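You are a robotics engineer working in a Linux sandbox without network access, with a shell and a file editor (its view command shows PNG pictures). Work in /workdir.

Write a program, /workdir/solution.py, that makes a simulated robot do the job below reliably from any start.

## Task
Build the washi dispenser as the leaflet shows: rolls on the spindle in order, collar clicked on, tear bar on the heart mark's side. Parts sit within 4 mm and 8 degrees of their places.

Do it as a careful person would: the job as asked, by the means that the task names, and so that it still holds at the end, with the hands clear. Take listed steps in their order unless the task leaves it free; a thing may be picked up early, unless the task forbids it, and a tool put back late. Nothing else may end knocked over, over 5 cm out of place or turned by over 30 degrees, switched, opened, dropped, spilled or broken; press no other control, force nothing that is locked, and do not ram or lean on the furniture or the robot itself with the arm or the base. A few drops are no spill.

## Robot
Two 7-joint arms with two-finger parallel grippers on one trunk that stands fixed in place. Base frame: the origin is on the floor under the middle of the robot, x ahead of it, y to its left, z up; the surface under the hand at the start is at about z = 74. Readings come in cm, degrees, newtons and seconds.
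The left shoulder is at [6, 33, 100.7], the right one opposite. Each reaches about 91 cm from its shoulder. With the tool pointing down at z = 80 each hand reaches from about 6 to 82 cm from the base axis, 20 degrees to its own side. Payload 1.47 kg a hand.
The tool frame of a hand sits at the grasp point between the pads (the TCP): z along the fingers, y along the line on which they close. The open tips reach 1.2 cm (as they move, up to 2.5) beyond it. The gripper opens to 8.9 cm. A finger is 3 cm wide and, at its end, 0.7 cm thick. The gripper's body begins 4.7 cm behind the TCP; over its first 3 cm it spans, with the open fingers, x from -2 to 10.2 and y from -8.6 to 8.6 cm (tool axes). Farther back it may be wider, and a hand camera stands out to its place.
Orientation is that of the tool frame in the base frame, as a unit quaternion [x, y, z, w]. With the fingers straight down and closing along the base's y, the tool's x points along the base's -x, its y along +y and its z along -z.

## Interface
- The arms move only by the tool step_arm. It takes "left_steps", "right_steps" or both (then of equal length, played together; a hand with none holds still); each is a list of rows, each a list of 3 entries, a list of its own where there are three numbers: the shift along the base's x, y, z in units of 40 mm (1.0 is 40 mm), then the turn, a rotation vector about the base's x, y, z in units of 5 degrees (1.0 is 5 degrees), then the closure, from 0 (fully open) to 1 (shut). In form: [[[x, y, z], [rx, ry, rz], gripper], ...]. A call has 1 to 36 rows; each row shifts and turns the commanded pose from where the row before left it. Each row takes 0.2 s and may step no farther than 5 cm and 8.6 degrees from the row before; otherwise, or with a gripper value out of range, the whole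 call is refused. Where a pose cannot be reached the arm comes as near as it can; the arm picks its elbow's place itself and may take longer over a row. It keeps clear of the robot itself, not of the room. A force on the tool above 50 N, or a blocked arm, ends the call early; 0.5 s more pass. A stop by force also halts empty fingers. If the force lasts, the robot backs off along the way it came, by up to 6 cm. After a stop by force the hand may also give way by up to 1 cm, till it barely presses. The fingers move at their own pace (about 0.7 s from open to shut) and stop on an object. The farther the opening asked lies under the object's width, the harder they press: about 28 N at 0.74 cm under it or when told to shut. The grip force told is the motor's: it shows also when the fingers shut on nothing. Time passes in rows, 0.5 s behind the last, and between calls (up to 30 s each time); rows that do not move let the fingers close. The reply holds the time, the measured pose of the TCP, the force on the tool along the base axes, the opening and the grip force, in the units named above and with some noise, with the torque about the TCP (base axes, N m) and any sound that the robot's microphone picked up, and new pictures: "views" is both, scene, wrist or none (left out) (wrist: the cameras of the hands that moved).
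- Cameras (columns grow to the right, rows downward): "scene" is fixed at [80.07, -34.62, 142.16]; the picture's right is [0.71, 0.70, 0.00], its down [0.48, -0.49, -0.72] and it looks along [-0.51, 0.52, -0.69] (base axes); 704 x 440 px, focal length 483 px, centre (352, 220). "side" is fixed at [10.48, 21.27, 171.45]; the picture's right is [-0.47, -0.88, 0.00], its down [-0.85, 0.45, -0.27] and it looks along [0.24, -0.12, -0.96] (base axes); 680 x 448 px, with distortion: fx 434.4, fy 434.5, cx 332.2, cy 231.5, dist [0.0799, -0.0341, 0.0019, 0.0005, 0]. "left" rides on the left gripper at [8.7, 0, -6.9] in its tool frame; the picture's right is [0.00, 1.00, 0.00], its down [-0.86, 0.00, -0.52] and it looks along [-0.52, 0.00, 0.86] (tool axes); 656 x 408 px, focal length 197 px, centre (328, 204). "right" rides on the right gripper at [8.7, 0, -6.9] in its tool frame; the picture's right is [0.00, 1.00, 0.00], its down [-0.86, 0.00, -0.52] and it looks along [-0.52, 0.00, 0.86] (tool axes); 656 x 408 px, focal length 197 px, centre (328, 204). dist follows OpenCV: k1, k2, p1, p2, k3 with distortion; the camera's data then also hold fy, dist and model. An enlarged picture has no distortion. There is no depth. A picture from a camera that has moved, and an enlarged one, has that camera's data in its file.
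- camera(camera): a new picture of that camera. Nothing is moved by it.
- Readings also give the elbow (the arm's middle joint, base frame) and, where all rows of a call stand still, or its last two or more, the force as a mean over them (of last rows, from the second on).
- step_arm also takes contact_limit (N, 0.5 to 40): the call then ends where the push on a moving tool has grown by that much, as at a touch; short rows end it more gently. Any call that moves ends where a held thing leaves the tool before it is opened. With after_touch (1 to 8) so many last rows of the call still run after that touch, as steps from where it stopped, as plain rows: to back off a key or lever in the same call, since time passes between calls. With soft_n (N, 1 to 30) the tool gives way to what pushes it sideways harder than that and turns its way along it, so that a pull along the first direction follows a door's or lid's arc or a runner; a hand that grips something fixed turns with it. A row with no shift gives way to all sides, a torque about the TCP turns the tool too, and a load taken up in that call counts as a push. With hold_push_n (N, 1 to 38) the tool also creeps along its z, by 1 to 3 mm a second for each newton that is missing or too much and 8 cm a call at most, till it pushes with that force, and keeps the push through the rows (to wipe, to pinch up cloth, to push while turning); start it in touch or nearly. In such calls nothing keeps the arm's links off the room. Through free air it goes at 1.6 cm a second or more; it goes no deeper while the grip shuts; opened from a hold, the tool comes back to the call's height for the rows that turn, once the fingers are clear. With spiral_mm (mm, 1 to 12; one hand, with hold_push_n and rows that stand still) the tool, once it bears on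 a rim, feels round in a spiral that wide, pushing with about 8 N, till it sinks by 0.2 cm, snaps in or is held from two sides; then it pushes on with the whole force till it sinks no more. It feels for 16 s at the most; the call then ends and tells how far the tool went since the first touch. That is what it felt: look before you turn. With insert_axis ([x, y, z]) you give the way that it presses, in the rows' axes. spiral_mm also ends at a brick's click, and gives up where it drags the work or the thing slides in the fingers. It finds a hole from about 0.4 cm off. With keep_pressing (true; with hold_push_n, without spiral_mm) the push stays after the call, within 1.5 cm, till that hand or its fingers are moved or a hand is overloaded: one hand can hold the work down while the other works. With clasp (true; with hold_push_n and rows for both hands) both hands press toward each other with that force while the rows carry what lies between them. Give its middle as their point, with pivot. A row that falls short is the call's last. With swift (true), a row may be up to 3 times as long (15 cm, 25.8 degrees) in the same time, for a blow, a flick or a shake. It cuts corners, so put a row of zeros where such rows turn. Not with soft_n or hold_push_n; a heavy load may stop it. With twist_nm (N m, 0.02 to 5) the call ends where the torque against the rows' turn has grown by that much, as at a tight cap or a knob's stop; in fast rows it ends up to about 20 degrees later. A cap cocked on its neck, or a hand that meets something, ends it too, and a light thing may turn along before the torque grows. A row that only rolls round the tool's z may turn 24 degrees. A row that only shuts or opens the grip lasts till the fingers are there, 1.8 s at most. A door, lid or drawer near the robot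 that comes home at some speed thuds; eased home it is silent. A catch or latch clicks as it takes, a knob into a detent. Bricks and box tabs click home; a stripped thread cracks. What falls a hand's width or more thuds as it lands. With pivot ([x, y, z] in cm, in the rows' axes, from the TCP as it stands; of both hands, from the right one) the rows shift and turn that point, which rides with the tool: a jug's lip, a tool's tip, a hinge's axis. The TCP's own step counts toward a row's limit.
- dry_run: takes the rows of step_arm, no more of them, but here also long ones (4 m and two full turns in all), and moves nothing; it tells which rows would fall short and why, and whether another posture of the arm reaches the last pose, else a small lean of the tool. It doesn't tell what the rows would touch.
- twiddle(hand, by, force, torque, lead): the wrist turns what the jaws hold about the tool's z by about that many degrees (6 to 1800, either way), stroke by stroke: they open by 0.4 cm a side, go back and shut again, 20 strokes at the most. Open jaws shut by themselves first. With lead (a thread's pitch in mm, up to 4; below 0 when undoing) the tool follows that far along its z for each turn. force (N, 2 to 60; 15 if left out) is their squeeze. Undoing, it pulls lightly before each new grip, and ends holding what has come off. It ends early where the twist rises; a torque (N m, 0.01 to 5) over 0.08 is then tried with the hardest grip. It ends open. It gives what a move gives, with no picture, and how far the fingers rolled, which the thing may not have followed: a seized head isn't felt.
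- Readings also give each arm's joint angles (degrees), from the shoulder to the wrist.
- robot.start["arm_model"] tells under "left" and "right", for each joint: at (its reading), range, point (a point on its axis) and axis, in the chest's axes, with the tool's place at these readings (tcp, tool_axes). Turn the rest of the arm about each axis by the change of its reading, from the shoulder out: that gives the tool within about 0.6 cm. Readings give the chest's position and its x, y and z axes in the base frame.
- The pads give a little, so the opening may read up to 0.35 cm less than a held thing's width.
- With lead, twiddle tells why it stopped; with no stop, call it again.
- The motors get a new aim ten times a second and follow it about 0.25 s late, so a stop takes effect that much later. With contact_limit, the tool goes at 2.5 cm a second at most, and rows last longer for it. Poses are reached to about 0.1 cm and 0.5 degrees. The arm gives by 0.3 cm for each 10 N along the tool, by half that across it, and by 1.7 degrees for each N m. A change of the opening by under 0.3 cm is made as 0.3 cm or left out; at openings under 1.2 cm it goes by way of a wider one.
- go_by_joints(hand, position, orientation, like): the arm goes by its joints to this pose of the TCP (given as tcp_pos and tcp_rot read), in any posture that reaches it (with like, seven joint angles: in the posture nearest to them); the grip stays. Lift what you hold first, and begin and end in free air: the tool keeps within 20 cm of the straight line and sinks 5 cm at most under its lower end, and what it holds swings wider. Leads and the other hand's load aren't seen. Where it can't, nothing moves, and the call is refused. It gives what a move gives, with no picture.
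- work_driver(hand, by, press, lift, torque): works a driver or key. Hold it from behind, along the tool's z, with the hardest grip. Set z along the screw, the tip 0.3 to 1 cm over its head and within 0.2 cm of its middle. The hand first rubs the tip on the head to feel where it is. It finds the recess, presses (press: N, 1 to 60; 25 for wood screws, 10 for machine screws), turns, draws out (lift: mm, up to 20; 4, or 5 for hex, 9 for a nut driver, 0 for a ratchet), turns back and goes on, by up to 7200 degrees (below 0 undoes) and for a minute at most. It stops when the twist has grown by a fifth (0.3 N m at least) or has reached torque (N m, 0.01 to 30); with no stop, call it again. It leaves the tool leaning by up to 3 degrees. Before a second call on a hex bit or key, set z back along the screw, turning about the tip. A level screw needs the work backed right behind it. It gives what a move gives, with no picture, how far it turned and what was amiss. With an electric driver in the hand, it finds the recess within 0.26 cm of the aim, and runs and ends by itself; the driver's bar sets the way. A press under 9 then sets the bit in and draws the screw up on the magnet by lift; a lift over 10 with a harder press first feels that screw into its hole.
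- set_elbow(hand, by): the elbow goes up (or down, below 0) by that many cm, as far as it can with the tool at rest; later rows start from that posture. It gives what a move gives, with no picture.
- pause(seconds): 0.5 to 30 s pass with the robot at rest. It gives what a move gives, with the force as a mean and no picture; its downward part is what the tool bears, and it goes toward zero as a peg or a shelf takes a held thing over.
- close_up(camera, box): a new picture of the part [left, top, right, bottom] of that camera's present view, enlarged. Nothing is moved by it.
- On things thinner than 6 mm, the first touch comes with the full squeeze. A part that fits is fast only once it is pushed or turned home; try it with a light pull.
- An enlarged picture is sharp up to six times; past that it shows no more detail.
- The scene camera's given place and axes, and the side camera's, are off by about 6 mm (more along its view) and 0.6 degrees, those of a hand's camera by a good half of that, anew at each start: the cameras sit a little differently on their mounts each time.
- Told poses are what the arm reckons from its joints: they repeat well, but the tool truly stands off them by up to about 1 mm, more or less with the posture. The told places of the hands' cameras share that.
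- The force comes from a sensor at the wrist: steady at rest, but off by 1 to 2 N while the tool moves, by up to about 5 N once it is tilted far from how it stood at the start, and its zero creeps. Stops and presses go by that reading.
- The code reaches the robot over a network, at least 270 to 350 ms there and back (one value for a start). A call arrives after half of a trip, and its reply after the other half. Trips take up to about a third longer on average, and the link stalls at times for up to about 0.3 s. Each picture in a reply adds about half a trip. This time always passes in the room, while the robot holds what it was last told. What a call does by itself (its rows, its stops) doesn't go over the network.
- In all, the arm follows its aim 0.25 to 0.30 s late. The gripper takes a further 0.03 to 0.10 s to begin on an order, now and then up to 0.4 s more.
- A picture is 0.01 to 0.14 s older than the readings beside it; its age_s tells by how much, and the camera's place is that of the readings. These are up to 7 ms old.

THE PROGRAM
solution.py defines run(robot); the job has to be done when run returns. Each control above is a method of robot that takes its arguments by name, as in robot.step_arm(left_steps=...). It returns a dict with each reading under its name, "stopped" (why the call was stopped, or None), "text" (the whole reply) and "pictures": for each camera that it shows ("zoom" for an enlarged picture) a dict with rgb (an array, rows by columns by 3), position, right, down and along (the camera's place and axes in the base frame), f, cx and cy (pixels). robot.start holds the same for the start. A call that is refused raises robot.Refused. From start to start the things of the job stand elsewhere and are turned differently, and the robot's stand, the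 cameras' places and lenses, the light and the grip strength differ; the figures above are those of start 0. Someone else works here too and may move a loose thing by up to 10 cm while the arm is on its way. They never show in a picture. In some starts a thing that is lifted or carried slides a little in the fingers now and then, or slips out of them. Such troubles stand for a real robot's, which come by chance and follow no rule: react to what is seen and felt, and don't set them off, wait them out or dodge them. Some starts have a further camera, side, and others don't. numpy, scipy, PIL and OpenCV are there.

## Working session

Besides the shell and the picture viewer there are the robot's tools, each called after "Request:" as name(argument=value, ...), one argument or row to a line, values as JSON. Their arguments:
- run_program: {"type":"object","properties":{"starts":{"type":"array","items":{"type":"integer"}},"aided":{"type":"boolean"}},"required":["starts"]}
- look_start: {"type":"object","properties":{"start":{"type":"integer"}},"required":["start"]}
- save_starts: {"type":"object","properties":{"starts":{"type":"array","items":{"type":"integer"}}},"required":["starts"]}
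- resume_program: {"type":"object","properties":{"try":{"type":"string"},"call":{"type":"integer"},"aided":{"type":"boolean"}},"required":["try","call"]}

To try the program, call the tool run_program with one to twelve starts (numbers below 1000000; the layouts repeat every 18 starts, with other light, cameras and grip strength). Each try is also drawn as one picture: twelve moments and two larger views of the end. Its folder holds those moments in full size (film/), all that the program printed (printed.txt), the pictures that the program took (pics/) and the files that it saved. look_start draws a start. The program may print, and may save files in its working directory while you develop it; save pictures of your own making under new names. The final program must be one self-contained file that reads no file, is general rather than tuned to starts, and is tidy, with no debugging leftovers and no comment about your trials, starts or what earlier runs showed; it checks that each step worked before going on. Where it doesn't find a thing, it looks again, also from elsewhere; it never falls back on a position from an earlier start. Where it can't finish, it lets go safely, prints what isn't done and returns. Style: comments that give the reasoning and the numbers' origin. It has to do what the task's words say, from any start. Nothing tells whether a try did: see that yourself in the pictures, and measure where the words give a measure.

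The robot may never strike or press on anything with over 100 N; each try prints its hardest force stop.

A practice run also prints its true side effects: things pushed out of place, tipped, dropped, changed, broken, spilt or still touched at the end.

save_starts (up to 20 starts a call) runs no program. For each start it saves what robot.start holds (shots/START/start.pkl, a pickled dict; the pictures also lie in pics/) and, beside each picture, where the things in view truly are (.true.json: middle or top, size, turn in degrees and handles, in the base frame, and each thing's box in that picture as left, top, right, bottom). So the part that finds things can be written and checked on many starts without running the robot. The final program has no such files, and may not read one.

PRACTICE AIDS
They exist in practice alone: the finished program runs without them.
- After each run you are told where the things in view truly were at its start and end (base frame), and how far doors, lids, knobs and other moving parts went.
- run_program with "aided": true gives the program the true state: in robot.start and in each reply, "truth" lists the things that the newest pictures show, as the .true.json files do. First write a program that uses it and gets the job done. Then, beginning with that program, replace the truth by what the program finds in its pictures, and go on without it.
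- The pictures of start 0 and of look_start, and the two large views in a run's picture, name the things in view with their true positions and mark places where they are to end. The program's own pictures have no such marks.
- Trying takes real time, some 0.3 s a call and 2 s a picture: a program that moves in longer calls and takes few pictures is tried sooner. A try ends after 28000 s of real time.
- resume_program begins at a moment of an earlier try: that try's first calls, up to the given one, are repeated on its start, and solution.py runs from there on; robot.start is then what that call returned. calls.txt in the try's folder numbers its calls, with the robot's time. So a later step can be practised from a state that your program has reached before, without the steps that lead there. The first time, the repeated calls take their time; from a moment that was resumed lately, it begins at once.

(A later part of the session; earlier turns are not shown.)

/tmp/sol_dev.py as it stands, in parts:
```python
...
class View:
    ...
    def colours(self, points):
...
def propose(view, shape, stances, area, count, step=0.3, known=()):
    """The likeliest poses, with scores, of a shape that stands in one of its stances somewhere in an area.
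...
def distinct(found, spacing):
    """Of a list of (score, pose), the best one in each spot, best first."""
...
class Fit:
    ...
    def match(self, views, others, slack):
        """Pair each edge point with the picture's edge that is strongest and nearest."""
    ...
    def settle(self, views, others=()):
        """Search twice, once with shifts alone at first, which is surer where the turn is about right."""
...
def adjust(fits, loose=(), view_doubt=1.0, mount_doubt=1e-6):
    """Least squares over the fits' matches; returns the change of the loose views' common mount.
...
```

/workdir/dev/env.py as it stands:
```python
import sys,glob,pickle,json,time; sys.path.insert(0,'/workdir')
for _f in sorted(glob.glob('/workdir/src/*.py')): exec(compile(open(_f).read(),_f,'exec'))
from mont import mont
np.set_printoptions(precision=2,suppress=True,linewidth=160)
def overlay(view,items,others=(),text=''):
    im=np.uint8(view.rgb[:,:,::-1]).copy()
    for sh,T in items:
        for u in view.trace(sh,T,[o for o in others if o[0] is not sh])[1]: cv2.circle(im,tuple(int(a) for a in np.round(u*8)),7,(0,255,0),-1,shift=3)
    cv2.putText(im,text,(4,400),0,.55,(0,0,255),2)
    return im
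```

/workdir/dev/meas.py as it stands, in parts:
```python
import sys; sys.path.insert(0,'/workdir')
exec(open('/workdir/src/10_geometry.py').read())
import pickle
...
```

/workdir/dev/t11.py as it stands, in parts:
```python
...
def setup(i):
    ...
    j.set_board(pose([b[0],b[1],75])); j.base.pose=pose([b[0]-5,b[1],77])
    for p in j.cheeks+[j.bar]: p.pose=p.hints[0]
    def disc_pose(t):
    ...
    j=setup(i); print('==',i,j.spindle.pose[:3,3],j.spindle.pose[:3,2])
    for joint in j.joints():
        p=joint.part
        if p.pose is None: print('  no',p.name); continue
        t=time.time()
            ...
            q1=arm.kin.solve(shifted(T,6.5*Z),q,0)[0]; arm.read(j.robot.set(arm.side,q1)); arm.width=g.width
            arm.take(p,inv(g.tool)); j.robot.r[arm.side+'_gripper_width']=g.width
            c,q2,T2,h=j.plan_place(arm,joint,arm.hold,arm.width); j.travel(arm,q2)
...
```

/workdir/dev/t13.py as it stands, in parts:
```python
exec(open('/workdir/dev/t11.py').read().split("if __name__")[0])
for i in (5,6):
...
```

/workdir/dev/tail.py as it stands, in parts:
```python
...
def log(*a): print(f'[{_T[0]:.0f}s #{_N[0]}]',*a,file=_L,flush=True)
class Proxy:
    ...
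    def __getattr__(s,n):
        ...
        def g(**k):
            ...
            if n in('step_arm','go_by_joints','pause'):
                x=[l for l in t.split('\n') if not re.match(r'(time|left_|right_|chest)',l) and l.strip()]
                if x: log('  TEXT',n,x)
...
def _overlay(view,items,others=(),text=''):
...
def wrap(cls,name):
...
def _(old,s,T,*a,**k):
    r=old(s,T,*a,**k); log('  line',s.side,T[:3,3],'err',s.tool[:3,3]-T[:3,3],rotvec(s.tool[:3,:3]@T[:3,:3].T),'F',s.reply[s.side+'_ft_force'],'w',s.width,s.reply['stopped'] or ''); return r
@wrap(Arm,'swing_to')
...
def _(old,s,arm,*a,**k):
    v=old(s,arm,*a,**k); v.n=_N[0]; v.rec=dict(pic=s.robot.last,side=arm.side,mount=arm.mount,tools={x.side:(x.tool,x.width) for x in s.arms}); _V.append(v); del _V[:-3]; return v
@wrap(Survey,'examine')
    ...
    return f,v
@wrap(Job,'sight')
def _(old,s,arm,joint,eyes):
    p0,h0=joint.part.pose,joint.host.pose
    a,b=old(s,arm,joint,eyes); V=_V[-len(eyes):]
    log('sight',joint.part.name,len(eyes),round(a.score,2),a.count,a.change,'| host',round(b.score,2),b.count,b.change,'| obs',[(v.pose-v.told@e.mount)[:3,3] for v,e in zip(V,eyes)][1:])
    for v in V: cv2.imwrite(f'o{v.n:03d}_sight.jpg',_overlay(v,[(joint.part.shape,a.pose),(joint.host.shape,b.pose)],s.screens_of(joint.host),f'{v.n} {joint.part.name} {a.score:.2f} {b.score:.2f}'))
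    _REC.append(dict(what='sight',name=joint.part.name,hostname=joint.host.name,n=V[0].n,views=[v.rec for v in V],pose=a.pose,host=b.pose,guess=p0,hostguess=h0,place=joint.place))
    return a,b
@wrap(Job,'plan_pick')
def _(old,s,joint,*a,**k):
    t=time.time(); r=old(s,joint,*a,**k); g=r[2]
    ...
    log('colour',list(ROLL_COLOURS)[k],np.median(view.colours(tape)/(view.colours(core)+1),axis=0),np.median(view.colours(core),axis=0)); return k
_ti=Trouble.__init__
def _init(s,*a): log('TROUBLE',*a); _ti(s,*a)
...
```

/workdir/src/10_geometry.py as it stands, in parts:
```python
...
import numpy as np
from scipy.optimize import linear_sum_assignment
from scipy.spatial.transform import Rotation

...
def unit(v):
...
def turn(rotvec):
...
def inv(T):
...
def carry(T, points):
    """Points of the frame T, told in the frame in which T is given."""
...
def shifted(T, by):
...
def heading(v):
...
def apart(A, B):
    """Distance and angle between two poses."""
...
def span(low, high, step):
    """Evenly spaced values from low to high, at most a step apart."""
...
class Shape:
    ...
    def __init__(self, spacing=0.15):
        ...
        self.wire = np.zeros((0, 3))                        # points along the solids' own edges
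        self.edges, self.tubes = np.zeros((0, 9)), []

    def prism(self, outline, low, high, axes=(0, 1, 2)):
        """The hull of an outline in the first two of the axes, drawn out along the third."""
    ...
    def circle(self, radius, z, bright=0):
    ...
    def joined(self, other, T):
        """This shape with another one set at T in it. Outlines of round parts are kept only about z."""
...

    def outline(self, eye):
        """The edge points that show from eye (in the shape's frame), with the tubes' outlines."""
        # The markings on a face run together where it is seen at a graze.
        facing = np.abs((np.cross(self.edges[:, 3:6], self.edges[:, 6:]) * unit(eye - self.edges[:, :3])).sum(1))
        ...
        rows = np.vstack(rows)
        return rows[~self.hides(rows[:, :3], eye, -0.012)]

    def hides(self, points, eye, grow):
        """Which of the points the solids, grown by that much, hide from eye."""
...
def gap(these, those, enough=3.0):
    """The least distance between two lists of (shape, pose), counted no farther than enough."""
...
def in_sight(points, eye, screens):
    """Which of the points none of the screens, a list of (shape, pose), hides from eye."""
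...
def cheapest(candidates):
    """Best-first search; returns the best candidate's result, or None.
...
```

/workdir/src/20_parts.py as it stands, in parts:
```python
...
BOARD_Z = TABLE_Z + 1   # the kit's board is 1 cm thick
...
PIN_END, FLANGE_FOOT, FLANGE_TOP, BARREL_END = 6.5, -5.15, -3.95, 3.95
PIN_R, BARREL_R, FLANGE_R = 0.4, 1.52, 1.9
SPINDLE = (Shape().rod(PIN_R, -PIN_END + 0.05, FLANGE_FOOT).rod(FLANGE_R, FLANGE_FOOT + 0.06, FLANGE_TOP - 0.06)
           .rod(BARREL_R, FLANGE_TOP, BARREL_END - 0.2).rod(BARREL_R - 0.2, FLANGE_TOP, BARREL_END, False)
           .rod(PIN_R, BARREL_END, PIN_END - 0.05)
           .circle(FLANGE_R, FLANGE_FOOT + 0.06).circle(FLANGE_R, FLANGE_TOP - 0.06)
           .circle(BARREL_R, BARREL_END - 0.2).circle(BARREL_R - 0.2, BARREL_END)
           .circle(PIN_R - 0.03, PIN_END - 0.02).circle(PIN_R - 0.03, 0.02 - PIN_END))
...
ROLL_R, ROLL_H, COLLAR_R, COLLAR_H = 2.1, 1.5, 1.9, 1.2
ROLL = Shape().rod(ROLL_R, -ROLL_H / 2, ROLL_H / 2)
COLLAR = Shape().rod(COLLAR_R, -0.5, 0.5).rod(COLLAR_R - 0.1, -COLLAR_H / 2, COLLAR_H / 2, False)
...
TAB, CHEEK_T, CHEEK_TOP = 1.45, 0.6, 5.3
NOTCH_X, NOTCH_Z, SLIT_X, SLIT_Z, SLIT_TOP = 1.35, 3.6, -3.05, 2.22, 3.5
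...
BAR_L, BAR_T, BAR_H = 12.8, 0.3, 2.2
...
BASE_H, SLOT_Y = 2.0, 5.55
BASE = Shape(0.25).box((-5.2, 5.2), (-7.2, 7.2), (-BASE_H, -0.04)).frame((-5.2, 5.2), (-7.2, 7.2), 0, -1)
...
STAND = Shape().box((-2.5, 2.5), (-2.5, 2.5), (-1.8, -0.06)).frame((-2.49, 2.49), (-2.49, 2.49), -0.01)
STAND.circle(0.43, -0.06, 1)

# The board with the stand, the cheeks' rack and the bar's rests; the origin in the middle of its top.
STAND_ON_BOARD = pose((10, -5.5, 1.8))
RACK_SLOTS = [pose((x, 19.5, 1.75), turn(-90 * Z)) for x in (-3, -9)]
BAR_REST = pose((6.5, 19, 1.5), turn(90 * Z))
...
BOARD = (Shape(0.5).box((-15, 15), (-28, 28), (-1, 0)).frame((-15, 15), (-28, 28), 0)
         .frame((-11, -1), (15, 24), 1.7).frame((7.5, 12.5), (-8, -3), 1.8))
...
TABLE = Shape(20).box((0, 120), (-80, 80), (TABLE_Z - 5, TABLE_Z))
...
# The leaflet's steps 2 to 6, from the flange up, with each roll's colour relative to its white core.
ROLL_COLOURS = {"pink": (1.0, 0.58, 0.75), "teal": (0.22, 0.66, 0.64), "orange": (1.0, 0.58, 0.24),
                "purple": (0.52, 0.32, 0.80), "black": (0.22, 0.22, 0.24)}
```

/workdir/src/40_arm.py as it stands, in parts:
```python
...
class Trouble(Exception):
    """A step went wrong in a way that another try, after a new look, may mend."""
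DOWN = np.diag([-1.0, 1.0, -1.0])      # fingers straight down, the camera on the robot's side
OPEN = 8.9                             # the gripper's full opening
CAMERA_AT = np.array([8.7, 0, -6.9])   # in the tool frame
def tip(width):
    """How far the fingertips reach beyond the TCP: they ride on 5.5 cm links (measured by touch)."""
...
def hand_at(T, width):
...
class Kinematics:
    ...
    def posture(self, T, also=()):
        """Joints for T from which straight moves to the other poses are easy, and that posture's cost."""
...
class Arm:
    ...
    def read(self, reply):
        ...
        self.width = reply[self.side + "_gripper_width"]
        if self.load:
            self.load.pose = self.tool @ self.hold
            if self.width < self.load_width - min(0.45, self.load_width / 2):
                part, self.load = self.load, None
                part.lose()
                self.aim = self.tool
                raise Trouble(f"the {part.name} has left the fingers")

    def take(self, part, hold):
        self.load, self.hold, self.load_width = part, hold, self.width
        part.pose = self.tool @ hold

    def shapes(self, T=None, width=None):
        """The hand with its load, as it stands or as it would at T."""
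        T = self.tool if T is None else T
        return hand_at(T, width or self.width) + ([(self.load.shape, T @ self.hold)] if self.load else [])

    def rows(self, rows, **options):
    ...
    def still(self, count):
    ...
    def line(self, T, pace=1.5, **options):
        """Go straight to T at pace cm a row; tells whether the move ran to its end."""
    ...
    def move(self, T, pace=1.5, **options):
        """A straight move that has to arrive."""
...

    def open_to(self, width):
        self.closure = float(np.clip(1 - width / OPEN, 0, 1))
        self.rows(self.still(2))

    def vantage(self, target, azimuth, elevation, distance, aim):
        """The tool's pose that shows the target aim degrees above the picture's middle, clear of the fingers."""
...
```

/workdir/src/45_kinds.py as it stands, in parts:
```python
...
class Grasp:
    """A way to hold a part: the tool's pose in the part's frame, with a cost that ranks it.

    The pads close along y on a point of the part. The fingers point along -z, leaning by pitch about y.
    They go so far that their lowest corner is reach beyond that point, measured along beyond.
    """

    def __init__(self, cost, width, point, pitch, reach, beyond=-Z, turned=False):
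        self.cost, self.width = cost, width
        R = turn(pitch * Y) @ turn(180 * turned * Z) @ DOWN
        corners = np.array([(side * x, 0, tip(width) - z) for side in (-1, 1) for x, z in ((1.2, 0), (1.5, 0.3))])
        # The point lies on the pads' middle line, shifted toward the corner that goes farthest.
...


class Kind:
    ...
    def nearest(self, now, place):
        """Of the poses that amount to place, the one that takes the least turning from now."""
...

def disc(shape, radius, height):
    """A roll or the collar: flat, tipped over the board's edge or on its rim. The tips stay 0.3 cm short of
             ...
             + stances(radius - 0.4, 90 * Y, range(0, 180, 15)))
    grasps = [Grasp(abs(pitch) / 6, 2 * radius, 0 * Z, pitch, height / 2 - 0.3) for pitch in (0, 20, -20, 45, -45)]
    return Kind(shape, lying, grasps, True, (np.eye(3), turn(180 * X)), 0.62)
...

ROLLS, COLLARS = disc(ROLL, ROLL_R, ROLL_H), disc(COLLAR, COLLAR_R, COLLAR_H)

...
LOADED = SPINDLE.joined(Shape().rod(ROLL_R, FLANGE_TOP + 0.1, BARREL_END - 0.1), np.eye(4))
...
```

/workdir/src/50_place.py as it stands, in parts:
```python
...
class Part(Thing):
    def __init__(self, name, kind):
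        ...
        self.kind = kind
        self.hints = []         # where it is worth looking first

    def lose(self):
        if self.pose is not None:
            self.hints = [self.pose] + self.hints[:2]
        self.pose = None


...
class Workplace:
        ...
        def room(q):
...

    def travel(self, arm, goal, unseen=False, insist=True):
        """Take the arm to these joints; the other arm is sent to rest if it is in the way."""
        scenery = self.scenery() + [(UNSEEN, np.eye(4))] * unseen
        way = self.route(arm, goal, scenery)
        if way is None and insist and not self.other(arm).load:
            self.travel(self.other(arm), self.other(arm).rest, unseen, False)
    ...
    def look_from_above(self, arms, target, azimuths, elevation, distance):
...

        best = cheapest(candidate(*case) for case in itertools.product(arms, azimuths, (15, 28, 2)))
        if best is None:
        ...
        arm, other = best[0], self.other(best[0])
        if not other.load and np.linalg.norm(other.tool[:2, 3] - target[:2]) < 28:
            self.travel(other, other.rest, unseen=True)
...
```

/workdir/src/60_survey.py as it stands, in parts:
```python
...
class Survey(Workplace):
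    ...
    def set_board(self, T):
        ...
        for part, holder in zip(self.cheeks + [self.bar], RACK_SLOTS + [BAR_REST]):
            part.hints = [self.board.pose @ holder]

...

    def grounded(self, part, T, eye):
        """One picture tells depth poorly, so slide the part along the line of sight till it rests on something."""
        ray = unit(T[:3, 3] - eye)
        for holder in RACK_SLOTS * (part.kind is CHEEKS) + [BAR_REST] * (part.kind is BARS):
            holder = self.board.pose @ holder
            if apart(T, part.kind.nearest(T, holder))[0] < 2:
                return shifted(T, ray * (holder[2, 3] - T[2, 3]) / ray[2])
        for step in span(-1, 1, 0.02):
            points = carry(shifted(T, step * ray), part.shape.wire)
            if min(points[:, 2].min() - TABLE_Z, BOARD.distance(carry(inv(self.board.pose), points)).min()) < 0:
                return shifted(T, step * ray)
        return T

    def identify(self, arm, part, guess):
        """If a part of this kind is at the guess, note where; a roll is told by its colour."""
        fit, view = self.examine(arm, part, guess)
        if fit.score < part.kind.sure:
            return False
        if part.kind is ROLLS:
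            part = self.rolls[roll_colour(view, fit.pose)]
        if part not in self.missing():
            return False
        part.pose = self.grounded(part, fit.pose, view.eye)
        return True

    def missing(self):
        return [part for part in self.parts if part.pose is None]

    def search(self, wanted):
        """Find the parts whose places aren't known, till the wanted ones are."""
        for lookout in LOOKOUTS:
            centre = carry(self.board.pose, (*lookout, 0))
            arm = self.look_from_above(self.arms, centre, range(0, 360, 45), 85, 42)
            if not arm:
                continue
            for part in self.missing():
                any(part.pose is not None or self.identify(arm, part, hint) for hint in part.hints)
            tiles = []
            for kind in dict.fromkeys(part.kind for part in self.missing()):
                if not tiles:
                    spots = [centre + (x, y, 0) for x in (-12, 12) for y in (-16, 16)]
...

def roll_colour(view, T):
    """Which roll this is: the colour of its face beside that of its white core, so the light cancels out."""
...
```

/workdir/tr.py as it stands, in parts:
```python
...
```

```bash
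cd /workdir; python - <<'E'
import re
def sub(f,a,b):
    s=open(f).read(); assert s.count(a)==1,(f,a,s.count(a)); open(f,'w').write(s.replace(a,b))
f='src/10_geometry.py'
sub(f,"from scipy.optimize import linear_sum_assignment\n","")
sub(f,"        self.edges, self.tubes = np.zeros((0, 9)), []\n","        self.edges, self.tubes = np.zeros((0, 9)), []\n        self.stretch = np.ones(3)                           # of the edges alone, for a ring that is squeezed\n")
sub(f,'''        # The markings on a face run''','''        eye = eye / self.stretch
        # The markings on a face run''')
sub(f,"        return rows[~self.hides(rows[:, :3], eye, -0.012)]","        return rows[~self.hides(rows[:, :3], eye, -0.012)] * np.tile(self.stretch, 3)")
sub(f,'''    def outline(self, eye):''','''    def squeezed(self, share):
        """This round shape as an oval: narrower by that share along y, and nearly as much wider along x."""
        oval = copy.copy(self)
        oval.stretch = np.array([1 + 0.9 * share, 1 - share, 1])
        return oval

    def outline(self, eye):''')
f='src/20_parts.py'
sub(f,'''{"pink": (1.0, 0.58, 0.75), "teal": (0.22, 0.66, 0.64), "orange": (1.0, 0.58, 0.24),
                "purple": (0.52, 0.32, 0.80), "black": (0.22, 0.22, 0.24)}''','''{"pink": (0.94, 0.61, 0.74), "teal": (0.25, 0.64, 0.65), "orange": (0.95, 0.59, 0.30),
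                "purple": (0.54, 0.43, 0.76), "black": (0.29, 0.29, 0.32)}''')
sub(f,"0.4, 1.52, 1.9","0.4, 1.5, 1.9")

f='src/40_arm.py'
s=open(f).read()
a=s.index("        if self.load:\n            self.load.pose"); b=s.index("    def take(")
s=s[:a]+'''        if self.load:
            self.load.pose = self.tool @ self.hold
            if not self.grips(self.load_width):
                part, self.load, self.aim = self.load, None, self.tool
                part.lose()
                raise Trouble(f"the {part.name} has left the fingers")

    def grips(self, width):
        """Whether something this wide is keeping the fingers from the opening that was asked."""
        asked = OPEN * (1 - self.closure)
        return self.width > asked + 0.3 * (width - asked)

    def heard(self, sound):
        return sound in str(self.reply.get("heard"))

'''+s[b:]
s=s.replace('''    def open_to(self, width):
        self.closure = float(np.clip(1 - width / OPEN, 0, 1))
        self.rows(self.still(2))
''','''    def ask(self, width):
        """Set the opening for the next rows."""
        self.closure = float(np.clip(1 - width / OPEN, 0, 1))

    def open_to(self, width):
        self.ask(width)
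        self.rows(self.still(2))
''')
open(f,'w').write(s)

f='src/45_kinds.py'
sub(f,'''    They go so far that their lowest corner is reach beyond that point, measured along beyond.
    """

    def __init__(self, cost, width, point, pitch, reach, beyond=-Z, turned=False):
        self.cost, self.width = cost, width
''','''    They go so far that their lowest corner is reach beyond that point, measured along beyond.
    The opening asked lies squeeze under the width; a centimetre gives the full grip.
    """

    def __init__(self, cost, width, point, pitch, reach, beyond=-Z, turned=False, squeeze=1.0):
        self.cost, self.width, self.squeeze = cost, width, squeeze
''')
sub(f,"def disc(shape, radius, height):","def disc(shape, radius, height, squeeze):")
sub(f,"    grasps = [Grasp(abs(pitch) / 6, 2 * radius, 0 * Z, pitch, height / 2 - 0.3) for pitch in (0, 20, -20, 45, -45)]",
"    grasps = [Grasp(abs(pitch) / 6, 2 * radius, 0 * Z, pitch, height / 2 - 0.3, squeeze=squeeze)\n              for pitch in (0, 20, -20, 45, -45)]")
sub(f,"ROLLS, COLLARS = disc(ROLL, ROLL_R, ROLL_H), disc(COLLAR, COLLAR_R, COLLAR_H)",
"""# The full grip flattens a roll by 0.4 cm, and it has only 0.1 cm of play on the barrel. Asked for 0.35 cm
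# under its width, the fingers press with about 6 N and flatten it by about that play.
ROLLS, COLLARS = disc(ROLL, ROLL_R, ROLL_H, 0.35), disc(COLLAR, COLLAR_R, COLLAR_H, 1.0)""")

f='src/50_place.py'
sub(f,'''    def travel(self, arm, goal, unseen=False, insist=True):
        """Take the arm to these joints; the other arm is sent to rest if it is in the way."""
''','''    def rise(self, arm):
        """Straight up, till the hand is above anything that may lie about unseen."""
        lowest = min(carry(T, shape.wire)[:, 2].min() for shape, T in arm.shapes())
        if gap(arm.shapes(), [(UNSEEN, np.eye(4))]) < 0.5:
            arm.line(shifted(arm.tool, (UNSEEN.wire[:, 2].max() + 2 - lowest) * Z))
            arm.aim = arm.tool

    def travel(self, arm, goal, unseen=False, insist=True):
        """Take the arm to these joints; the other arm is sent to rest if it is in the way."""
        if unseen:
            self.rise(arm)
''')
sub(f,"        best = cheapest(candidate(*case) for case in itertools.product(arms, azimuths, (15, 28, 2)))",
"        free = [arm for arm in arms if not arm.load]\n        best = cheapest(candidate(*case) for case in itertools.product(free, azimuths, (15, 28, 2)))")
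sub(f,"        if not other.load and np.linalg.norm(other.tool[:2, 3] - target[:2]) < 28:","        if np.linalg.norm(other.tool[:2, 3] - target[:2]) < 28:")
sub(f,"        if way is None and insist and not self.other(arm).load:","        if way is None and insist:")
sub(f,'''        self.hints = []         # where it is worth looking first

    def lose(self):
        if self.pose is not None:
            self.hints = [self.pose] + self.hints[:2]
        self.pose = None
''','''        self.last = None        # where it was last known to be
        self.places = []        # where it stands if it is in a holder, or on its way into a joint

    def lose(self):
        if self.pose is not None:
            self.last, self.pose = self.pose, None
''')

f='src/60_survey.py'
sub(f,"            part.hints = [self.board.pose @ holder]","            part.places = [self.board.pose @ holder]")
s=open(f).read()
a=s.index("    def grounded("); b=s.index("def roll_colour")
s=s[:a]+'''    def grounded(self, part, T, eye):
        """One picture tells depth poorly, so slide the part along the line of sight till it rests on something."""
        ray = unit(T[:3, 3] - eye)
        holders = {CHEEKS: RACK_SLOTS, BARS: [BAR_REST]}.get(part.kind, [])
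        for holder in holders + [STAND_ON_BOARD @ ON_STAND] * (part is self.spindle):
            holder = self.board.pose @ holder
            distance, off = apart(T, part.kind.nearest(T, holder))
            if distance < 2 and off < 20:
                return shifted(T, ray * (holder[2, 3] - T[2, 3]) / ray[2])
        floors = [(TABLE, np.eye(4)), (BOARD, self.board.pose)]
        if part is not self.base and self.base.pose is not None:
            if (np.abs(carry(inv(self.base.pose), T[:3, 3])[:2]) < BASE.wire.max(0)[:2]).all():
                floors.append((BASE, self.base.pose))
        for step in span(-1, 1, 0.02):
            points = carry(shifted(T, step * ray), part.shape.wire)
            if min(shape.distance(carry(inv(F), points)).min() for shape, F in floors) < 0:
                return shifted(T, step * ray)
        return T

    def identify(self, arm, part, guess):
        """If a part of this kind is at the guess, note where. Where shapes are alike, colour decides."""
        if part is self.base:
            guess = BASES.nearest(part.last, guess)
        fit, view = self.examine(arm, part, guess)
        if fit.score < part.kind.sure:
            return False
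        T = fit.pose
        if part.kind is ROLLS:
            part = self.rolls[roll_colour(view, T)]
        if part.kind is LOADEDS and end_brightness(view, T, -3.2) < end_brightness(view, T, 3):
            T = T @ pose(R=turn(180 * X))       # the pink roll is next to the flange, the black one to the collar
        twins = [twin.pose for twin in self.parts if twin.kind is part.kind and twin.pose is not None]
        if part not in self.missing() or any(apart(T, twin)[0] < 1 for twin in twins):
            return False
        part.pose = level(T, BOARD_Z + BASE_H) if part is self.base else self.grounded(part, T, view.eye)
        return True

    def missing(self):
        return [part for part in self.parts if part.pose is None]

    def search(self, wanted):
        """Look for the parts whose places aren't known, from more lookouts till the wanted ones are found."""
        for lookout in LOOKOUTS:
            centre = carry(self.board.pose, (*lookout, 0))
            arm = self.look_from_above(self.arms, centre, range(0, 360, 45), 85, 42)
            if not arm:
                continue
            for part in self.missing():
                for guess in [part.last] + part.places:
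                    if part.pose is None and guess is not None:
                        self.identify(arm, part, guess)
            tiles = []
            for kind in dict.fromkeys(part.kind for part in self.missing()):
                if not tiles:
                    spots = [centre + (x, y, 0) for x in (-12, 12) for y in (-16, 16)]
                    tiles = [(self.look(arm, block(spot, (14, 18, 0))), spot) for spot in spots]
                known = self.scenery(self.board, *self.things[:2])
                found = [item for view, (x, y, _) in tiles for item in
                         propose(view, kind.shape, kind.stances, (x - 12, x + 12, y - 16, y + 16), 6, known=known)]
                misses = 0
                for score, guess in distinct(found, 2):
                    sought = [part for part in self.missing() if part.kind is kind]
                    if not sought or misses > 2 or score < 0.15:
                        break
                    misses += not self.identify(arm, sought[0], guess)
            if not set(wanted) & set(self.missing()):
                return
        raise Trouble("not found: " + ", ".join(part.name for part in self.missing()))

    def survey(self):
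        self.find_board()
        for arm in self.arms:
            self.calibrate(arm)
        self.measure_board()
        self.search([])


def end_brightness(view, T, station):
    """How bright the roll at this station of the loaded spindle is, on the side that faces the camera."""
    toward = unit(carry(inv(T), view.eye) * (1, 1, 0))
    points = [turn(a * Z) @ toward * ROLL_R + (station + z) * Z for a in range(-40, 41, 5) for z in (-0.3, 0, 0.3)]
    return np.median(view.colours(carry(T, points)))


'''+s[b:]
open(f,'w').write(s)
sub('src/20_parts.py',"STAND.circle(0.43, -0.06, 1)\n","STAND.circle(0.43, -0.06, 1)\nON_STAND = pose(-FLANGE_FOOT * Z)      # the spindle in it\n")
E
cat > src/70_job.py <<'E'


# ------------------------------------------------------------------ planning

class Joint:
    """Where a part goes: its place in a host, into which it is lowered from straight above.

    It first meets the host at mouth above its place and is measured at hover above it. It may be let go
    up to slide above its place, and is pressed home with push newtons.
    """

    def __init__(self, part, host, place, mouth, hover, slide=0.0, push=8.0):
        self.part, self.host, self.place = part, host, place
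        self.mouth, self.hover, self.slide, self.push = mouth, hover, slide, push

    @property
    def pose(self):
        return self.host.pose @ self.place

    def error(self):
        """How far the part is beside its place, above it, and turned from it."""
        goal = self.part.kind.nearest(self.part.pose, self.pose)
        off = self.part.pose[:3, 3] - goal[:3, 3]
        return np.hypot(off[0], off[1]), off[2], apart(self.part.pose, goal)[1]

    def made(self):
        """The task allows 4 mm and 8 degrees. A roll that hangs on the barrel is pushed down by what follows."""
        beside, above, turned = self.error()
        return beside < 0.33 and turned < 6 and -0.4 < above < (self.mouth - 1.2 if self.part.kind is ROLLS else 0.33)


def crowding(shapes, scenery):
    """A cost for coming near things: none from 1.5 cm on, and out of the question under 1 mm."""
    gaps = np.array([gap(shapes, [thing], 1.5) for thing in scenery])
    return np.inf if gaps.min() < 0.1 else (0.4 / gaps - 0.4 / 1.5).sum()


def backed(T, by):
    return T @ pose(-by * Z)


def loosened(width):
    """The opening that lets a part go. Under 1.2 cm the gripper would first open wider of itself."""
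    return max(width + 0.8, 1.3)


class Planner(Survey):
    """Chooses hands, grasps and viewpoints."""

    def __init__(self, robot):
        super().__init__(robot)
        self.tried = []         # hands and tool poses used in the present step, so that another try differs

    def staleness(self, arm, T):
        return sum(arm is who and apart(T, there)[0] < 3 and apart(T, there)[1] < 25 for who, there in self.tried)

    def plan_place(self, arm, joint, hold, width, joints=None):
        """The best way to bring a part that is held like this to its place: (cost, joints, tool pose, height)."""
        part, scenery = joint.part, self.scenery(joint.part)

        def candidate(spin):
            seat = joint.pose @ spin @ inv(hold)
            yield np.inf if seat[2, 2] > -0.3 else 0
            # The first rolls are let go above their places: the spindle's pin would meet the palm.
            for height in span(0, joint.slide, 0.3):
                T = shifted(seat, height * Z)
                if gap(hand_at(T, width)[1:], scenery) > 0.45:
                    break
            costs = height / 4 + self.staleness(arm, T)
            costs += crowding(hand_at(T, loosened(width)) + hand_at(backed(T, 3), loosened(width)), scenery)
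            yield costs
            q, cost = arm.kin.posture(shifted(seat, joint.hover * Z), (T, backed(T, 5)))
            yield cost
            yield 0 if joints is None else 0.2 * np.abs(q - joints).max()
            yield 0 if self.room(arm, q, scenery, self.other(arm).rest, width) > 0.5 else np.inf
            return costs + cost, q, T, height

        return cheapest(candidate(spin) for spin in part.kind.spins) or (np.inf, None, None, None)

    def plan_pick(self, joint):
        """The best way to take a part up such that it can be built in: (arm, joints, grasp, turn, opening)."""
        part, scenery = joint.part, self.scenery(joint.part)

        @functools.lru_cache(None)
        def placing(arm, grasp):
            return self.plan_place(arm, joint, inv(grasp.tool), grasp.width)

        @functools.lru_cache(None)
        def tightness(grasp, k):
            T = part.pose @ turns[k] @ grasp.tool
            return min((crowding(hand_at(T, grasp.width) + hand_at(T, opening) + hand_at(backed(T, 2.5), opening), scenery)
                        + 1.2 / (opening - grasp.width), opening)
                       for opening in (grasp.width + 1.8, loosened(grasp.width)))

        def candidate(arm, grasp, k):
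            T = part.pose @ turns[k] @ grasp.tool
            yield grasp.cost + (1 + T[2, 2] if T[2, 2] < -0.3 else np.inf)
            yield self.staleness(arm, T)
            cost, opening = tightness(grasp, k)
            yield cost
            q, cost = arm.kin.posture(backed(T, 6), (T, shifted(T, 6 * Z)))
            yield cost
            yield 0 if self.room(arm, q, self.scenery(), self.other(arm).rest, OPEN) > 0.6 else np.inf
            cost, there = placing(arm, grasp)[:2]
            yield cost
            yield 0.1 * np.abs(there - q).max()
            return arm, q, grasp, turns[k], opening

        turns = [flip @ spin for flip in part.kind.turns for spin in part.kind.spins]
        best = cheapest(candidate(*case) for case in itertools.product(self.arms, part.kind.grasps, range(len(turns))))
        if best is None:
            raise Trouble(f"there is no way to take the {part.name}")
        return best

    def post_observer(self, arm, joint, tools):
        """Bring the other hand's camera to where it sees the joint across this hand's line of sight."""
        observer, part = self.other(arm), joint.part
        held = tools[0] @ arm.hold
        target = (carry(held, part.shape.middle) + joint.pose[:3, 3]) / 2
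        own = heading(carry(tools[0], CAMERA_AT) - target)
        scenery, holder = self.scenery(), [shape for T in tools for shape in arm.shapes(T)]
        screens = self.screens_of() + arm.shapes(tools[0])

        def candidate(azimuth, elevation, distance, aim):
            yield 2 * (1 - abs(np.sin(np.radians(azimuth - own)))) + elevation / 40 + distance / 20 + abs(aim) / 50
            T = observer.vantage(target, azimuth, elevation, distance, aim)
            eye, hand = carry(T, CAMERA_AT), hand_at(T, OPEN)
            for shape, at in ((part.shape, held), (joint.host.shape, joint.host.pose)):
                points = carry(at, shape.outline(carry(inv(at), eye))[::4, :3])
                seen = in_sight(points, eye, [screen for screen in screens if screen[0] is not shape] + hand[:1])
                yield 3 * (1 - seen.mean())
            yield 0 if gap(hand, scenery + holder) > 2.5 else np.inf
            q, cost = observer.kin.posture(T)
            yield cost
            yield 0.2 * np.abs(q - observer.joints).max() if self.room(observer, q, scenery, arm.joints) > 2 else np.inf
            yield 0 if self.route(observer, q, scenery) else np.inf
            return q

        q = cheapest(candidate(*case) for case in itertools.product(range(0, 360, 20), (25, 40, 55), (25, 33), (0, 14)))
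        if q is None:
            return []
        self.travel(observer, q, insist=False)
        return [observer]


# ------------------------------------------------------------------ the job

SEEN = 0.35     # the score from which a shape counts as seen where it was expected


class Job(Planner):
    def __init__(self, robot):
        super().__init__(robot)
        self.taken_at = None    # the joints and the tool's pose of the last pick
        self.built = []         # the joints made

    # -------------------------------------------------- measuring a joint

    def picture(self, arm, joint):
        near = carry(joint.host.pose, joint.host.shape.wire)
        near = near[np.linalg.norm(near - joint.pose[:3, 3], axis=1) < 11]
        return self.look(arm, np.vstack([near, carry(joint.part.pose, joint.part.shape.wire)]), 0.8)

    def part_fit(self, part, wide=1.0):
        for arm in self.arms:
            if arm.load is part:
                # Between the pads a part can slide and pivot, but only in their plane.
                shape = ROLL.squeezed(max(1 - arm.width / (2 * ROLL_R), 0)) if part.kind is ROLLS else part.shape
                return Fit(shape, part.pose, [0.4 * wide, 0.1, 0.4 * wide, 1, 4 * wide, 1], arm.tool[:3, :3],
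                           carry(arm.tool, (tip(arm.width) - 0.8) * Z))
        return part.kind.fit(part.shape, part.pose, 0.25 * wide, 2 * wide)

    def sight(self, joint, views, wide=1.0):
        """Measure the part and its host against each other, from the same pictures; returns both fits."""
        part, host = joint.part, joint.host
        # The spindle can wobble in the stand; the other hosts lie level.
        turns = [1.5, 1.5, 0.01] if host is self.spindle else [0.3, 0.3, wide]

        def fits():
            return [self.part_fit(part, wide), Fit(host.shape, host.pose, [0.25 * wide, 0.25 * wide, 0.15] + turns)]

        screens = [self.screens_of(part), self.screens_of(part, host) + [(part.shape, part.pose)]]
        both = fits()
        for view in views:
            for fit, alone, hiding in zip(both, fits(), screens):
                if alone.settle([view], hiding).score > SEEN:
                    fit.matches += alone.matches
        for slack in (2.5, 1.6, 1.3):
            # The two arms' told poses disagree by a millimetre or two.
            adjust(both, views[1:], [0.15] * 3 + [0.25] * 3)
            screens[1][-1] = part.shape, both[0].pose
            for fit, hiding in zip(both, screens):
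                fit.match(views, hiding, slack)
        return both

    def confirm(self, joint, views):
        """Whether the pictures show the part in its place."""
        part, host = self.sight(joint, views)
        if min(part.score, host.score) < SEEN:
            return False
        joint.part.pose, joint.host.pose = part.pose, host.pose
        return joint.made()

    def look_round(self, joint, azimuth):
        """Pictures of a joint from two sides."""
        views = []
        for side in (azimuth, azimuth + 90):
            arm = self.look_from_above(self.arms, joint.pose[:3, 3], side + np.array([0, 20, -20, 180]), 50, 29)
            if arm:
                views.append(self.picture(arm, joint))
        return views

    # -------------------------------------------------- handling

    def pick(self, joint):
        """Take the part up. It is looked at again from just above, in case it has been moved."""
        part = joint.part
        for _ in range(3):
            arm, q, grasp, turned, opening = self.plan_pick(joint)
            before = part.pose = part.pose @ turned
            if arm.width < OPEN - 0.5:
                arm.open_to(OPEN)
            self.travel(arm, q)
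            fit, view = self.examine(arm, part, before)
            self.tried.append((arm, before @ grasp.tool))
            if fit.score < part.kind.sure or (part.kind is ROLLS and self.rolls[roll_colour(view, fit.pose)] is not part):
                raise Trouble(f"the {part.name} is no longer where it was")
            part.pose = self.grounded(part, fit.pose, view.eye)
            T = part.pose @ grasp.tool
            if apart(before, part.pose)[0] < 1.5 and crowding(hand_at(T, opening), self.scenery(part)) < np.inf:
                break
        else:
            raise Trouble(f"the fingers have no room at the {part.name}")
        self.taken_at = q, T
        arm.ask(opening)
        arm.move(backed(T, 4), 0.5, contact_limit=6)
        arm.move(T, 0.5, contact_limit=6)
        arm.open_to(grasp.width - grasp.squeeze)
        if not arm.grips(grasp.width) or arm.width > grasp.width + 0.25:
            raise Trouble(f"the fingers closed to {arm.width:.1f} cm on the {part.name}")
        # Closing has drawn the part to the middle between the pads.
        hold = inv(arm.tool) @ part.pose
        arm.take(part, shifted(hold, (inv(grasp.tool) - hold)[1, 3] * Y))
        arm.move(shifted(arm.tool, 2.5 * Z), 0.4, contact_limit=15)
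        arm.move(shifted(arm.aim, 4 * Z))
        return arm

    def bring(self, arm, joint):
        """Carry the held part over its place and measure both there.

        Returns the tool's pose for letting go, the part's height then, and the hands whose cameras look on.
        """
        part, misses = joint.part, 0
        for _ in range(5):
            cost, q, T, height = self.plan_place(arm, joint, arm.hold, arm.width, arm.joints)
            if q is None:
                self.put_back(arm)
                raise Trouble(f"the {part.name} can't be built in as it was held")
            self.travel(arm, q)
            eyes = [arm] + self.post_observer(arm, joint, (arm.tool, T, backed(T, 5)))
            held, host = self.sight(joint, [self.picture(eye, joint) for eye in eyes], 1 + misses)
            if held.score > SEEN:
                arm.take(part, inv(arm.tool) @ held.pose)
            if min(held.score, host.score) < SEEN:
                self.tried.append((arm, T))
                misses += 1
                if misses < 3:
                    continue
                if host.score < SEEN and joint.host in self.parts:
                    joint.host.lose()
                elif held.score < SEEN:
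                    self.put_back(arm)
                break
            joint.host.pose = host.pose
            goal = shifted(part.kind.nearest(part.pose, joint.pose) @ inv(arm.hold), height * Z)
            distance, turning = apart(goal, T)
            if distance < 0.6 and turning < 4:
                return goal, height, eyes
        raise Trouble(f"the {part.name} and its place can't be made out")

    def lower(self, arm, joint, goal, height):
        """Down into the joint, feeling for contact; tells whether the part went in."""
        part, bias = joint.part, np.zeros(3)
        mouth = shifted(goal, (joint.mouth - height) * Z)
        for above in (0.9, 0.3):
            # The arm settles up to 1 mm off its aim, but much the same all the way down: aim off by that.
            T = shifted(mouth, above * Z)
            if not arm.line(shifted(T, bias), 0.5, contact_limit=4):
                return False
            bias += (T - arm.tool)[:3, 3] * (1, 1, 0)
        if part.kind is ROLLS:
            # So light a grip may slip before it feels the barrel's rim, so look whether the roll has passed it.
            arm.line(shifted(mouth, bias - 0.9 * Z), 0.12, contact_limit=4)
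            fit = self.part_fit(part).settle([self.look(arm, carry(part.pose, ROLL.wire), 1)], self.screens_of())
            if fit.score < SEEN or fit.pose[2, 3] > joint.pose[2, 3] + joint.mouth - 0.55:
                return False
            arm.line(shifted(goal, bias - 0.1 * Z), 0.3, contact_limit=5)
            return True
        # The arm gives by up to 0.06 cm a newton, so the aim lies that much below the seat.
        arm.line(shifted(goal, bias - 0.08 * joint.push * Z), 0.2, contact_limit=joint.push)
        return arm.tool[2, 3] - goal[2, 3] < 0.25

    def let_go(self, arm):
        arm.load = None
        arm.open_to(loosened(arm.width))
        arm.move(backed(arm.tool, 5), 0.5, contact_limit=10)
        arm.open_to(OPEN)

    def put_back(self, arm):
        """Set the held part down where it was taken from."""
        part, (q, T) = arm.load, self.taken_at
        self.travel(arm, q)
        arm.line(shifted(T, 3.5 * Z), 0.5, contact_limit=4)
        arm.line(T, 0.2, contact_limit=4)
        self.let_go(arm)
        part.lose()

    # -------------------------------------------------- the steps

    def insert(self, joint):
        part = joint.part
        arm = next((arm for arm in self.arms if arm.load is part), None) or self.pick(joint)
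        for _ in range(3):
            goal, height, eyes = self.bring(arm, joint)
            seat = part.kind.nearest(part.pose, joint.pose)
            part.places = [shifted(seat, above * Z) for above in span(0, joint.mouth + 0.4, 1.3)]
            if self.lower(arm, joint, goal, height):
                break
            self.tried.append((arm, goal))
            arm.move(shifted(goal, (joint.hover - height) * Z), 0.6)
        else:
            raise Trouble(f"the {part.name} doesn't go in")
        self.let_go(arm)
        part.pose = seat
        if not self.confirm(joint, [self.picture(eye, joint) for eye in eyes]):
            raise Trouble(f"the {part.name} isn't seen in its place")

    def build_in(self, joint):
        part, host = joint.part, joint.host
        if part.pose is None or host.pose is None:
            self.search([part, host])
        # After a mishap the part may be in its place all the same.
        beside, above, _ = joint.error()
        near = beside < 1 and above < joint.mouth and not any(arm.load for arm in self.arms)
        if not (near and self.confirm(joint, self.look_round(joint, 45 * len(self.tried)))):
            self.insert(joint)
        if host is not self.stand:
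            # From here on the two are one thing.
            host.shape = host.shape.joined(part.shape, joint.place)
            self.built.append(joint)
            self.parts.remove(part)
            part.pose = None

    def click_collar(self):
        """Press on the collar with both fingertips, astride the pin: in the pads it would slip before it snaps."""
        width = 1.7
        top = Joint(self.collar, self.spindle, pose((BARREL_END + COLLAR_H + 0.6) * Z), 0, 3.5)
        hold = inv(pose(tip(width) * Z, DOWN))
        plans = {arm: self.plan_place(arm, top, hold, width, arm.joints) for arm in self.arms}
        arm = min(plans, key=lambda arm: plans[arm][0] + apart(arm.tool, top.pose)[0] / 10)
        _, q, T, _ = plans[arm]
        if q is None:
            raise Trouble("the collar can't be reached")
        self.tried.append((arm, T))
        self.travel(arm, q)
        arm.open_to(width)
        arm.move(T, 0.5, contact_limit=5)
        arm.line(shifted(T, -1.2 * Z), 0.15, contact_limit=4)
        snapped = False
        for push in (25, 30, 36):       # push fits take up to 30 N
            arm.rows(arm.still(8), hold_push_n=push)
            snapped = arm.heard("snap")
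            if snapped:
                break
        arm.line(shifted(arm.aim, 6.5 * Z), 0.5)
        arm.aim = arm.tool
        if not snapped or arm.heard("pop"):
            raise Trouble("the collar hasn't clicked on")
        arm.open_to(OPEN)
        self.spindle.kind, self.spindle.shape, self.spindle.places = LOADEDS, LOADED, []

    def check_dispenser(self):
        """With the hands away: is each part that was set into the base still in its place?"""
        joints = [joint for joint in self.built if joint.host is self.base]
        whole, self.base.shape = self.base.shape, BASE
        try:
            for joint in joints:
                joint.part.pose = joint.pose
            views = self.look_round(joints[2], 135 + 30 * len(self.tried))
            self.tried.append((None, np.eye(4)))
            astray = [joint.part.name for joint in joints if not self.confirm(joint, views)]
        finally:
            self.base.shape = whole
        if astray:
            raise Trouble("not seen in place: " + ", ".join(astray))

    def steps(self):
        """The leaflet's steps in their order, each with its name."""
        def step(name, *joint, **options):
            return name, functools.partial(self.build_in, Joint(*joint, **options))

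        spindle, base = self.spindle, self.base
        steps = [("find the kit", self.survey), step("stand the spindle up", spindle, self.stand, ON_STAND, 1.35, 3.3)]
        for k, roll in enumerate(self.rolls):
            seat = FLANGE_TOP + (k + 0.5) * ROLL_H
            steps.append(step(f"thread the {roll.name}", roll, spindle, pose(seat * Z), BARREL_END + ROLL_H / 2 - seat,
                              PIN_END + 2.6 - seat, slide=max(1.5 - seat, 0)))
        return steps + [
            step("set the collar on", self.collar, spindle, pose((BARREL_END + COLLAR_H / 2) * Z), PIN_END - BARREL_END, 5),
            ("click the collar home", self.click_collar),
            ("find the heart mark", self.find_heart),
            step("set the first cheek in", self.cheeks[0], base, pose(-SLOT_Y * Y), TAB, 3.3, push=12),
            step("set the second cheek in", self.cheeks[1], base, pose(SLOT_Y * Y), TAB, 3.3, push=12),
            # As on the leaflet's plan: with the heart in front, the flange is on the left.
            step("lay the spindle in the notches", spindle, base, pose((NOTCH_X, 0, NOTCH_Z + PIN_R), turn(90 * X)), 3.2, 4.8),
            step("set the tear bar in", self.bar, base, pose((SLIT_X, 0, SLIT_Z + BAR_H / 2), turn(90 * Z)),
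                 SLIT_TOP - SLIT_Z, 3.1, push=10),
            ("check the dispenser", self.check_dispenser)]

    # -------------------------------------------------- when a step goes wrong

    def withdraw(self):
        """Take the hands away from whatever they are near, the way they came."""
        for arm in self.arms:
            if gap(arm.shapes(), self.scenery()) < 2:
                part = arm.load
                if part and not arm.line(shifted(arm.tool, 5 * Z), 0.5, contact_limit=15):
                    arm.load = None
                    part.lose()
                if not arm.load:
                    arm.open_to(loosened(arm.width))
                    arm.line(backed(arm.tool, 5), 0.5, contact_limit=10)
            self.rise(arm)

    def recover(self):
        """Anything loose may have been moved, so all of it is looked for anew."""
        self.withdraw()
        if self.board.pose is not None:
            stood = self.spindle.pose is not None and apart(self.spindle.pose, self.stand.pose @ ON_STAND)[0] < 1
            kept = [self.base] + [self.spindle] * int(stood and self.spindle.shape is not SPINDLE) + [arm.load for arm in self.arms]
            for part in self.parts:
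                if part not in kept:
                    part.lose()
            if self.missing():
                self.search([])

    def insist(self, action):
        """Try a step till it works, six times at most."""
        self.tried = []
        for attempt in range(6):
            try:
                if attempt:
                    self.recover()
                action()
                return True
            except Trouble as trouble:
                print(trouble)
        return False

    def clear_hands(self):
        self.withdraw()
        for arm in self.arms:
            if arm.load:
                self.put_back(arm)
            self.travel(arm, arm.rest, unseen=True)


def run(robot):
    job = Job(robot)
    steps = job.steps()
    while steps and job.insist(steps[0][1]):
        del steps[0]
    for _ in range(3):
        try:
            job.clear_hands()
            break
        except Trouble as trouble:
            print(trouble)
    print("Not done: " + "; ".join(name for name, _ in steps) if steps else "The dispenser is built.")
E
python - <<'E'
s=open('/workdir/dev/tail.py').read()
s=s.replace("r'(time|left_|right_|chest)'","r'(time|left_|right_|chest|left joints|right joints|stopped in row \\d+ \\(\\w+ hand\\): the force on the tool changed)'")
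s=s.replace("s.reply['stopped'] or ''","str(s.reply['stopped'] or '')[:18]")
a=s.index("@wrap(Job,'sight')"); b=s.index("@wrap(Job,'plan_pick')")
s=s[:a]+'''@wrap(Job,'sight')
def _(old,s,joint,V,*x):
    p0,h0=joint.part.pose,joint.host.pose; held=[a.side for a in s.arms if a.load is joint.part]
    a,b=old(s,joint,V,*x)
    g=joint.part.kind.nearest(a.pose,b.pose@joint.place)
    log('sight' if held else 'CONFIRM',joint.part.name,len(V),round(a.score,2),a.count,a.change,'| host',round(b.score,2),b.count,b.change,'| obs',[(v.pose-v.told@v.rec['mount'])[:3,3] for v in V][1:],'' if held else ('ERR',(a.pose-g)[:3,3],round(apart(a.pose,g)[1],1)))
    for v in V: cv2.imwrite(f'o{v.n:03d}_{"sight" if held else "conf"}.jpg',_overlay(v,[(a.shape,a.pose),(joint.host.shape,b.pose)],s.screens_of(joint.host,joint.part),f'{v.n} {joint.part.name} {a.score:.2f} {b.score:.2f}'))
    _REC.append(dict(what='sight',held=held,name=joint.part.name,hostname=joint.host.name,n=V[0].n,views=[v.rec for v in V],pose=a.pose,host=b.pose,guess=p0,hostguess=h0,place=joint.place,score=(a.score,b.score)))
    return a,b
'''+s[b:]
s=s.replace("v.rec=dict(pic=s.robot.last,","v.rec=dict(pic={**s.robot.last,'rgb':cv2.imencode('.jpg',s.robot.last['rgb'],[1,97])[1]},")
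s=s.replace("@wrap(Job,'plan_pick')","@wrap(Planner,'plan_pick')")
s=s.replace("_ti=Trouble.__init__","""@wrap(Job,'insist')
def _(old,s,action):
    log('STEP',action.args[0].part.name if hasattr(action,'args') else action.__name__); return old(s,action)
@wrap(Arm,'rows')
def _(old,s,rows,**k):
    r=old(s,rows,**k)
    if 'hold_push_n' in k: log('  push',k,s.tool[:3,3],s.reply[s.side+'_ft_force'])
    return r
_ti=Trouble.__init__""")
open('/workdir/dev/tail.py','w').write(s)
E
./mk.sh; python -c "import solution"; python -m pyflakes solution.py 2>&1 | head
```

```text
python3.13: No module named pyflakes
```

```bash
cd /workdir; python - <<'E'
s=open('dev/t11.py').read()
s=s.replace("p.hints[0]","p.places[0]").replace("    for joint in j.joints():\n        p=joint.part\n","    for name,act in j.steps():\n        if 'click' in name: j.spindle.kind,j.spindle.shape=LOADEDS,LOADED\n        if not hasattr(act,'args'): continue\n        joint=act.args[0]; p=joint.part\n")
s=s.replace("arm.take(p,inv(g.tool));","arm.ask(g.width-g.squeeze); arm.take(p,inv(g.tool));")
open('dev/t11.py','w').write(s)
E
timeout 500 python dev/t11.py 0 13 2>&1 | cut -c1-150
```

```text
== 0 [47.1 18.9 76.7] [-0.81 -0.59 -0.05]
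  spindle      l w 3.0 pitch 45 tilt 48 45 op 1.8 h 0.0 cost 1.1 az 60 (-60, 28) 6.0s
  pink roll    l w 4.2 pitch 0 tilt 0 0 op 1.8 h 3.5 cost 2.3 az -15 (-100, 36) 3.8s
  teal roll    l w 4.2 pitch 0 tilt 0 0 op 1.8 h 2.0 cost 1.9 az -15 (-100, 35) 2.7s
  orange roll  l w 4.2 pitch 0 tilt 0 0 op 1.8 h 0.6 cost 1.5 az -15 (-80, 34) 2.6s
  purple roll  r w 4.2 pitch 0 tilt 0 0 op 1.8 h 0.0 cost 1.7 az 45 (100, 32) 2.9s
  black roll   l w 4.2 pitch 0 tilt 0 0 op 1.8 h 0.0 cost 1.6 az -45 (-100, 31) 3.0s
  collar       l w 3.8 pitch 0 tilt 0 0 op 1.8 h 0.0 cost 1.1 az -15 (-80, 30) 3.3s
  first cheek  l w 0.6 pitch 0 tilt 0 0 op 1.8 h 0.0 cost 1.1 az 0 (-60, 30) 1.1s
  second cheek l w 0.6 pitch 0 tilt 0 0 op 1.8 h 0.0 cost 1.0 az 0 (-80, 30) 0.8s
  spindle      l w 4.2 pitch 45 tilt 45 45 op 1.8 h 0.0 cost 1.0 az -90 (-40, 28) 10.4s
  tear bar     l w 0.3 pitch 0 tilt 0 0 op 1.8 h 0.0 cost 2.1 az -90 (-20, 28) 1.0s
== 13 [ 36.3 -28.6  76.7] [-0.93 -0.37 -0.05]
  spindle      r w 3.0 pitch 70 tilt 27 70 op 1.8 h 0.0 cost 1.3 az 120 (60, 28) 3.7s
  pink roll    r w 4.2 pitch 20 tilt 20 20 op 1.8 h 3.2 cost 2.1 az -45 (60, 36) 4.3s
  teal roll    r w 4.2 pitch 20 tilt 16 20 op 1.8 h 1.7 cost 1.7 az -45 (80, 35) 2.5s
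  orange roll  r w 4.2 pitch 0 tilt 0 0 op 1.8 h 0.6 cost 1.5 az -90 (80, 34) 2.5s
  purple roll  r w 4.2 pitch 0 tilt 0 0 op 1.8 h 0.0 cost 1.5 az -45 (80, 33) 3.3s
  black roll   r w 4.2 pitch 0 tilt 0 0 op 1.8 h 0.0 cost 1.5 az 45 (100, 31) 2.8s
  collar       r w 3.8 pitch 0 tilt 0 0 op 1.8 h 0.0 cost 1.1 az 0 (60, 30) 3.2s
  first cheek  l w 0.6 pitch 0 tilt 0 0 op 1.8 h 0.0 cost 0.9 az 0 (-60, 30) 1.3s
  second cheek r w 0.6 pitch 0 tilt 0 0 op 1.8 h 0.0 cost 1.1 az -180 (40, 30) 1.2s
  spindle      r w 4.2 pitch 45 tilt 45 52 op 1.8 h 0.0 cost 1.3 az 9 (80, 30) 10.3s
  tear bar     l w 0.3 pitch 0 tilt 0 0 op 1.8 h 0.0 cost 2.0 az -90 (0, 28) 1.6s
```

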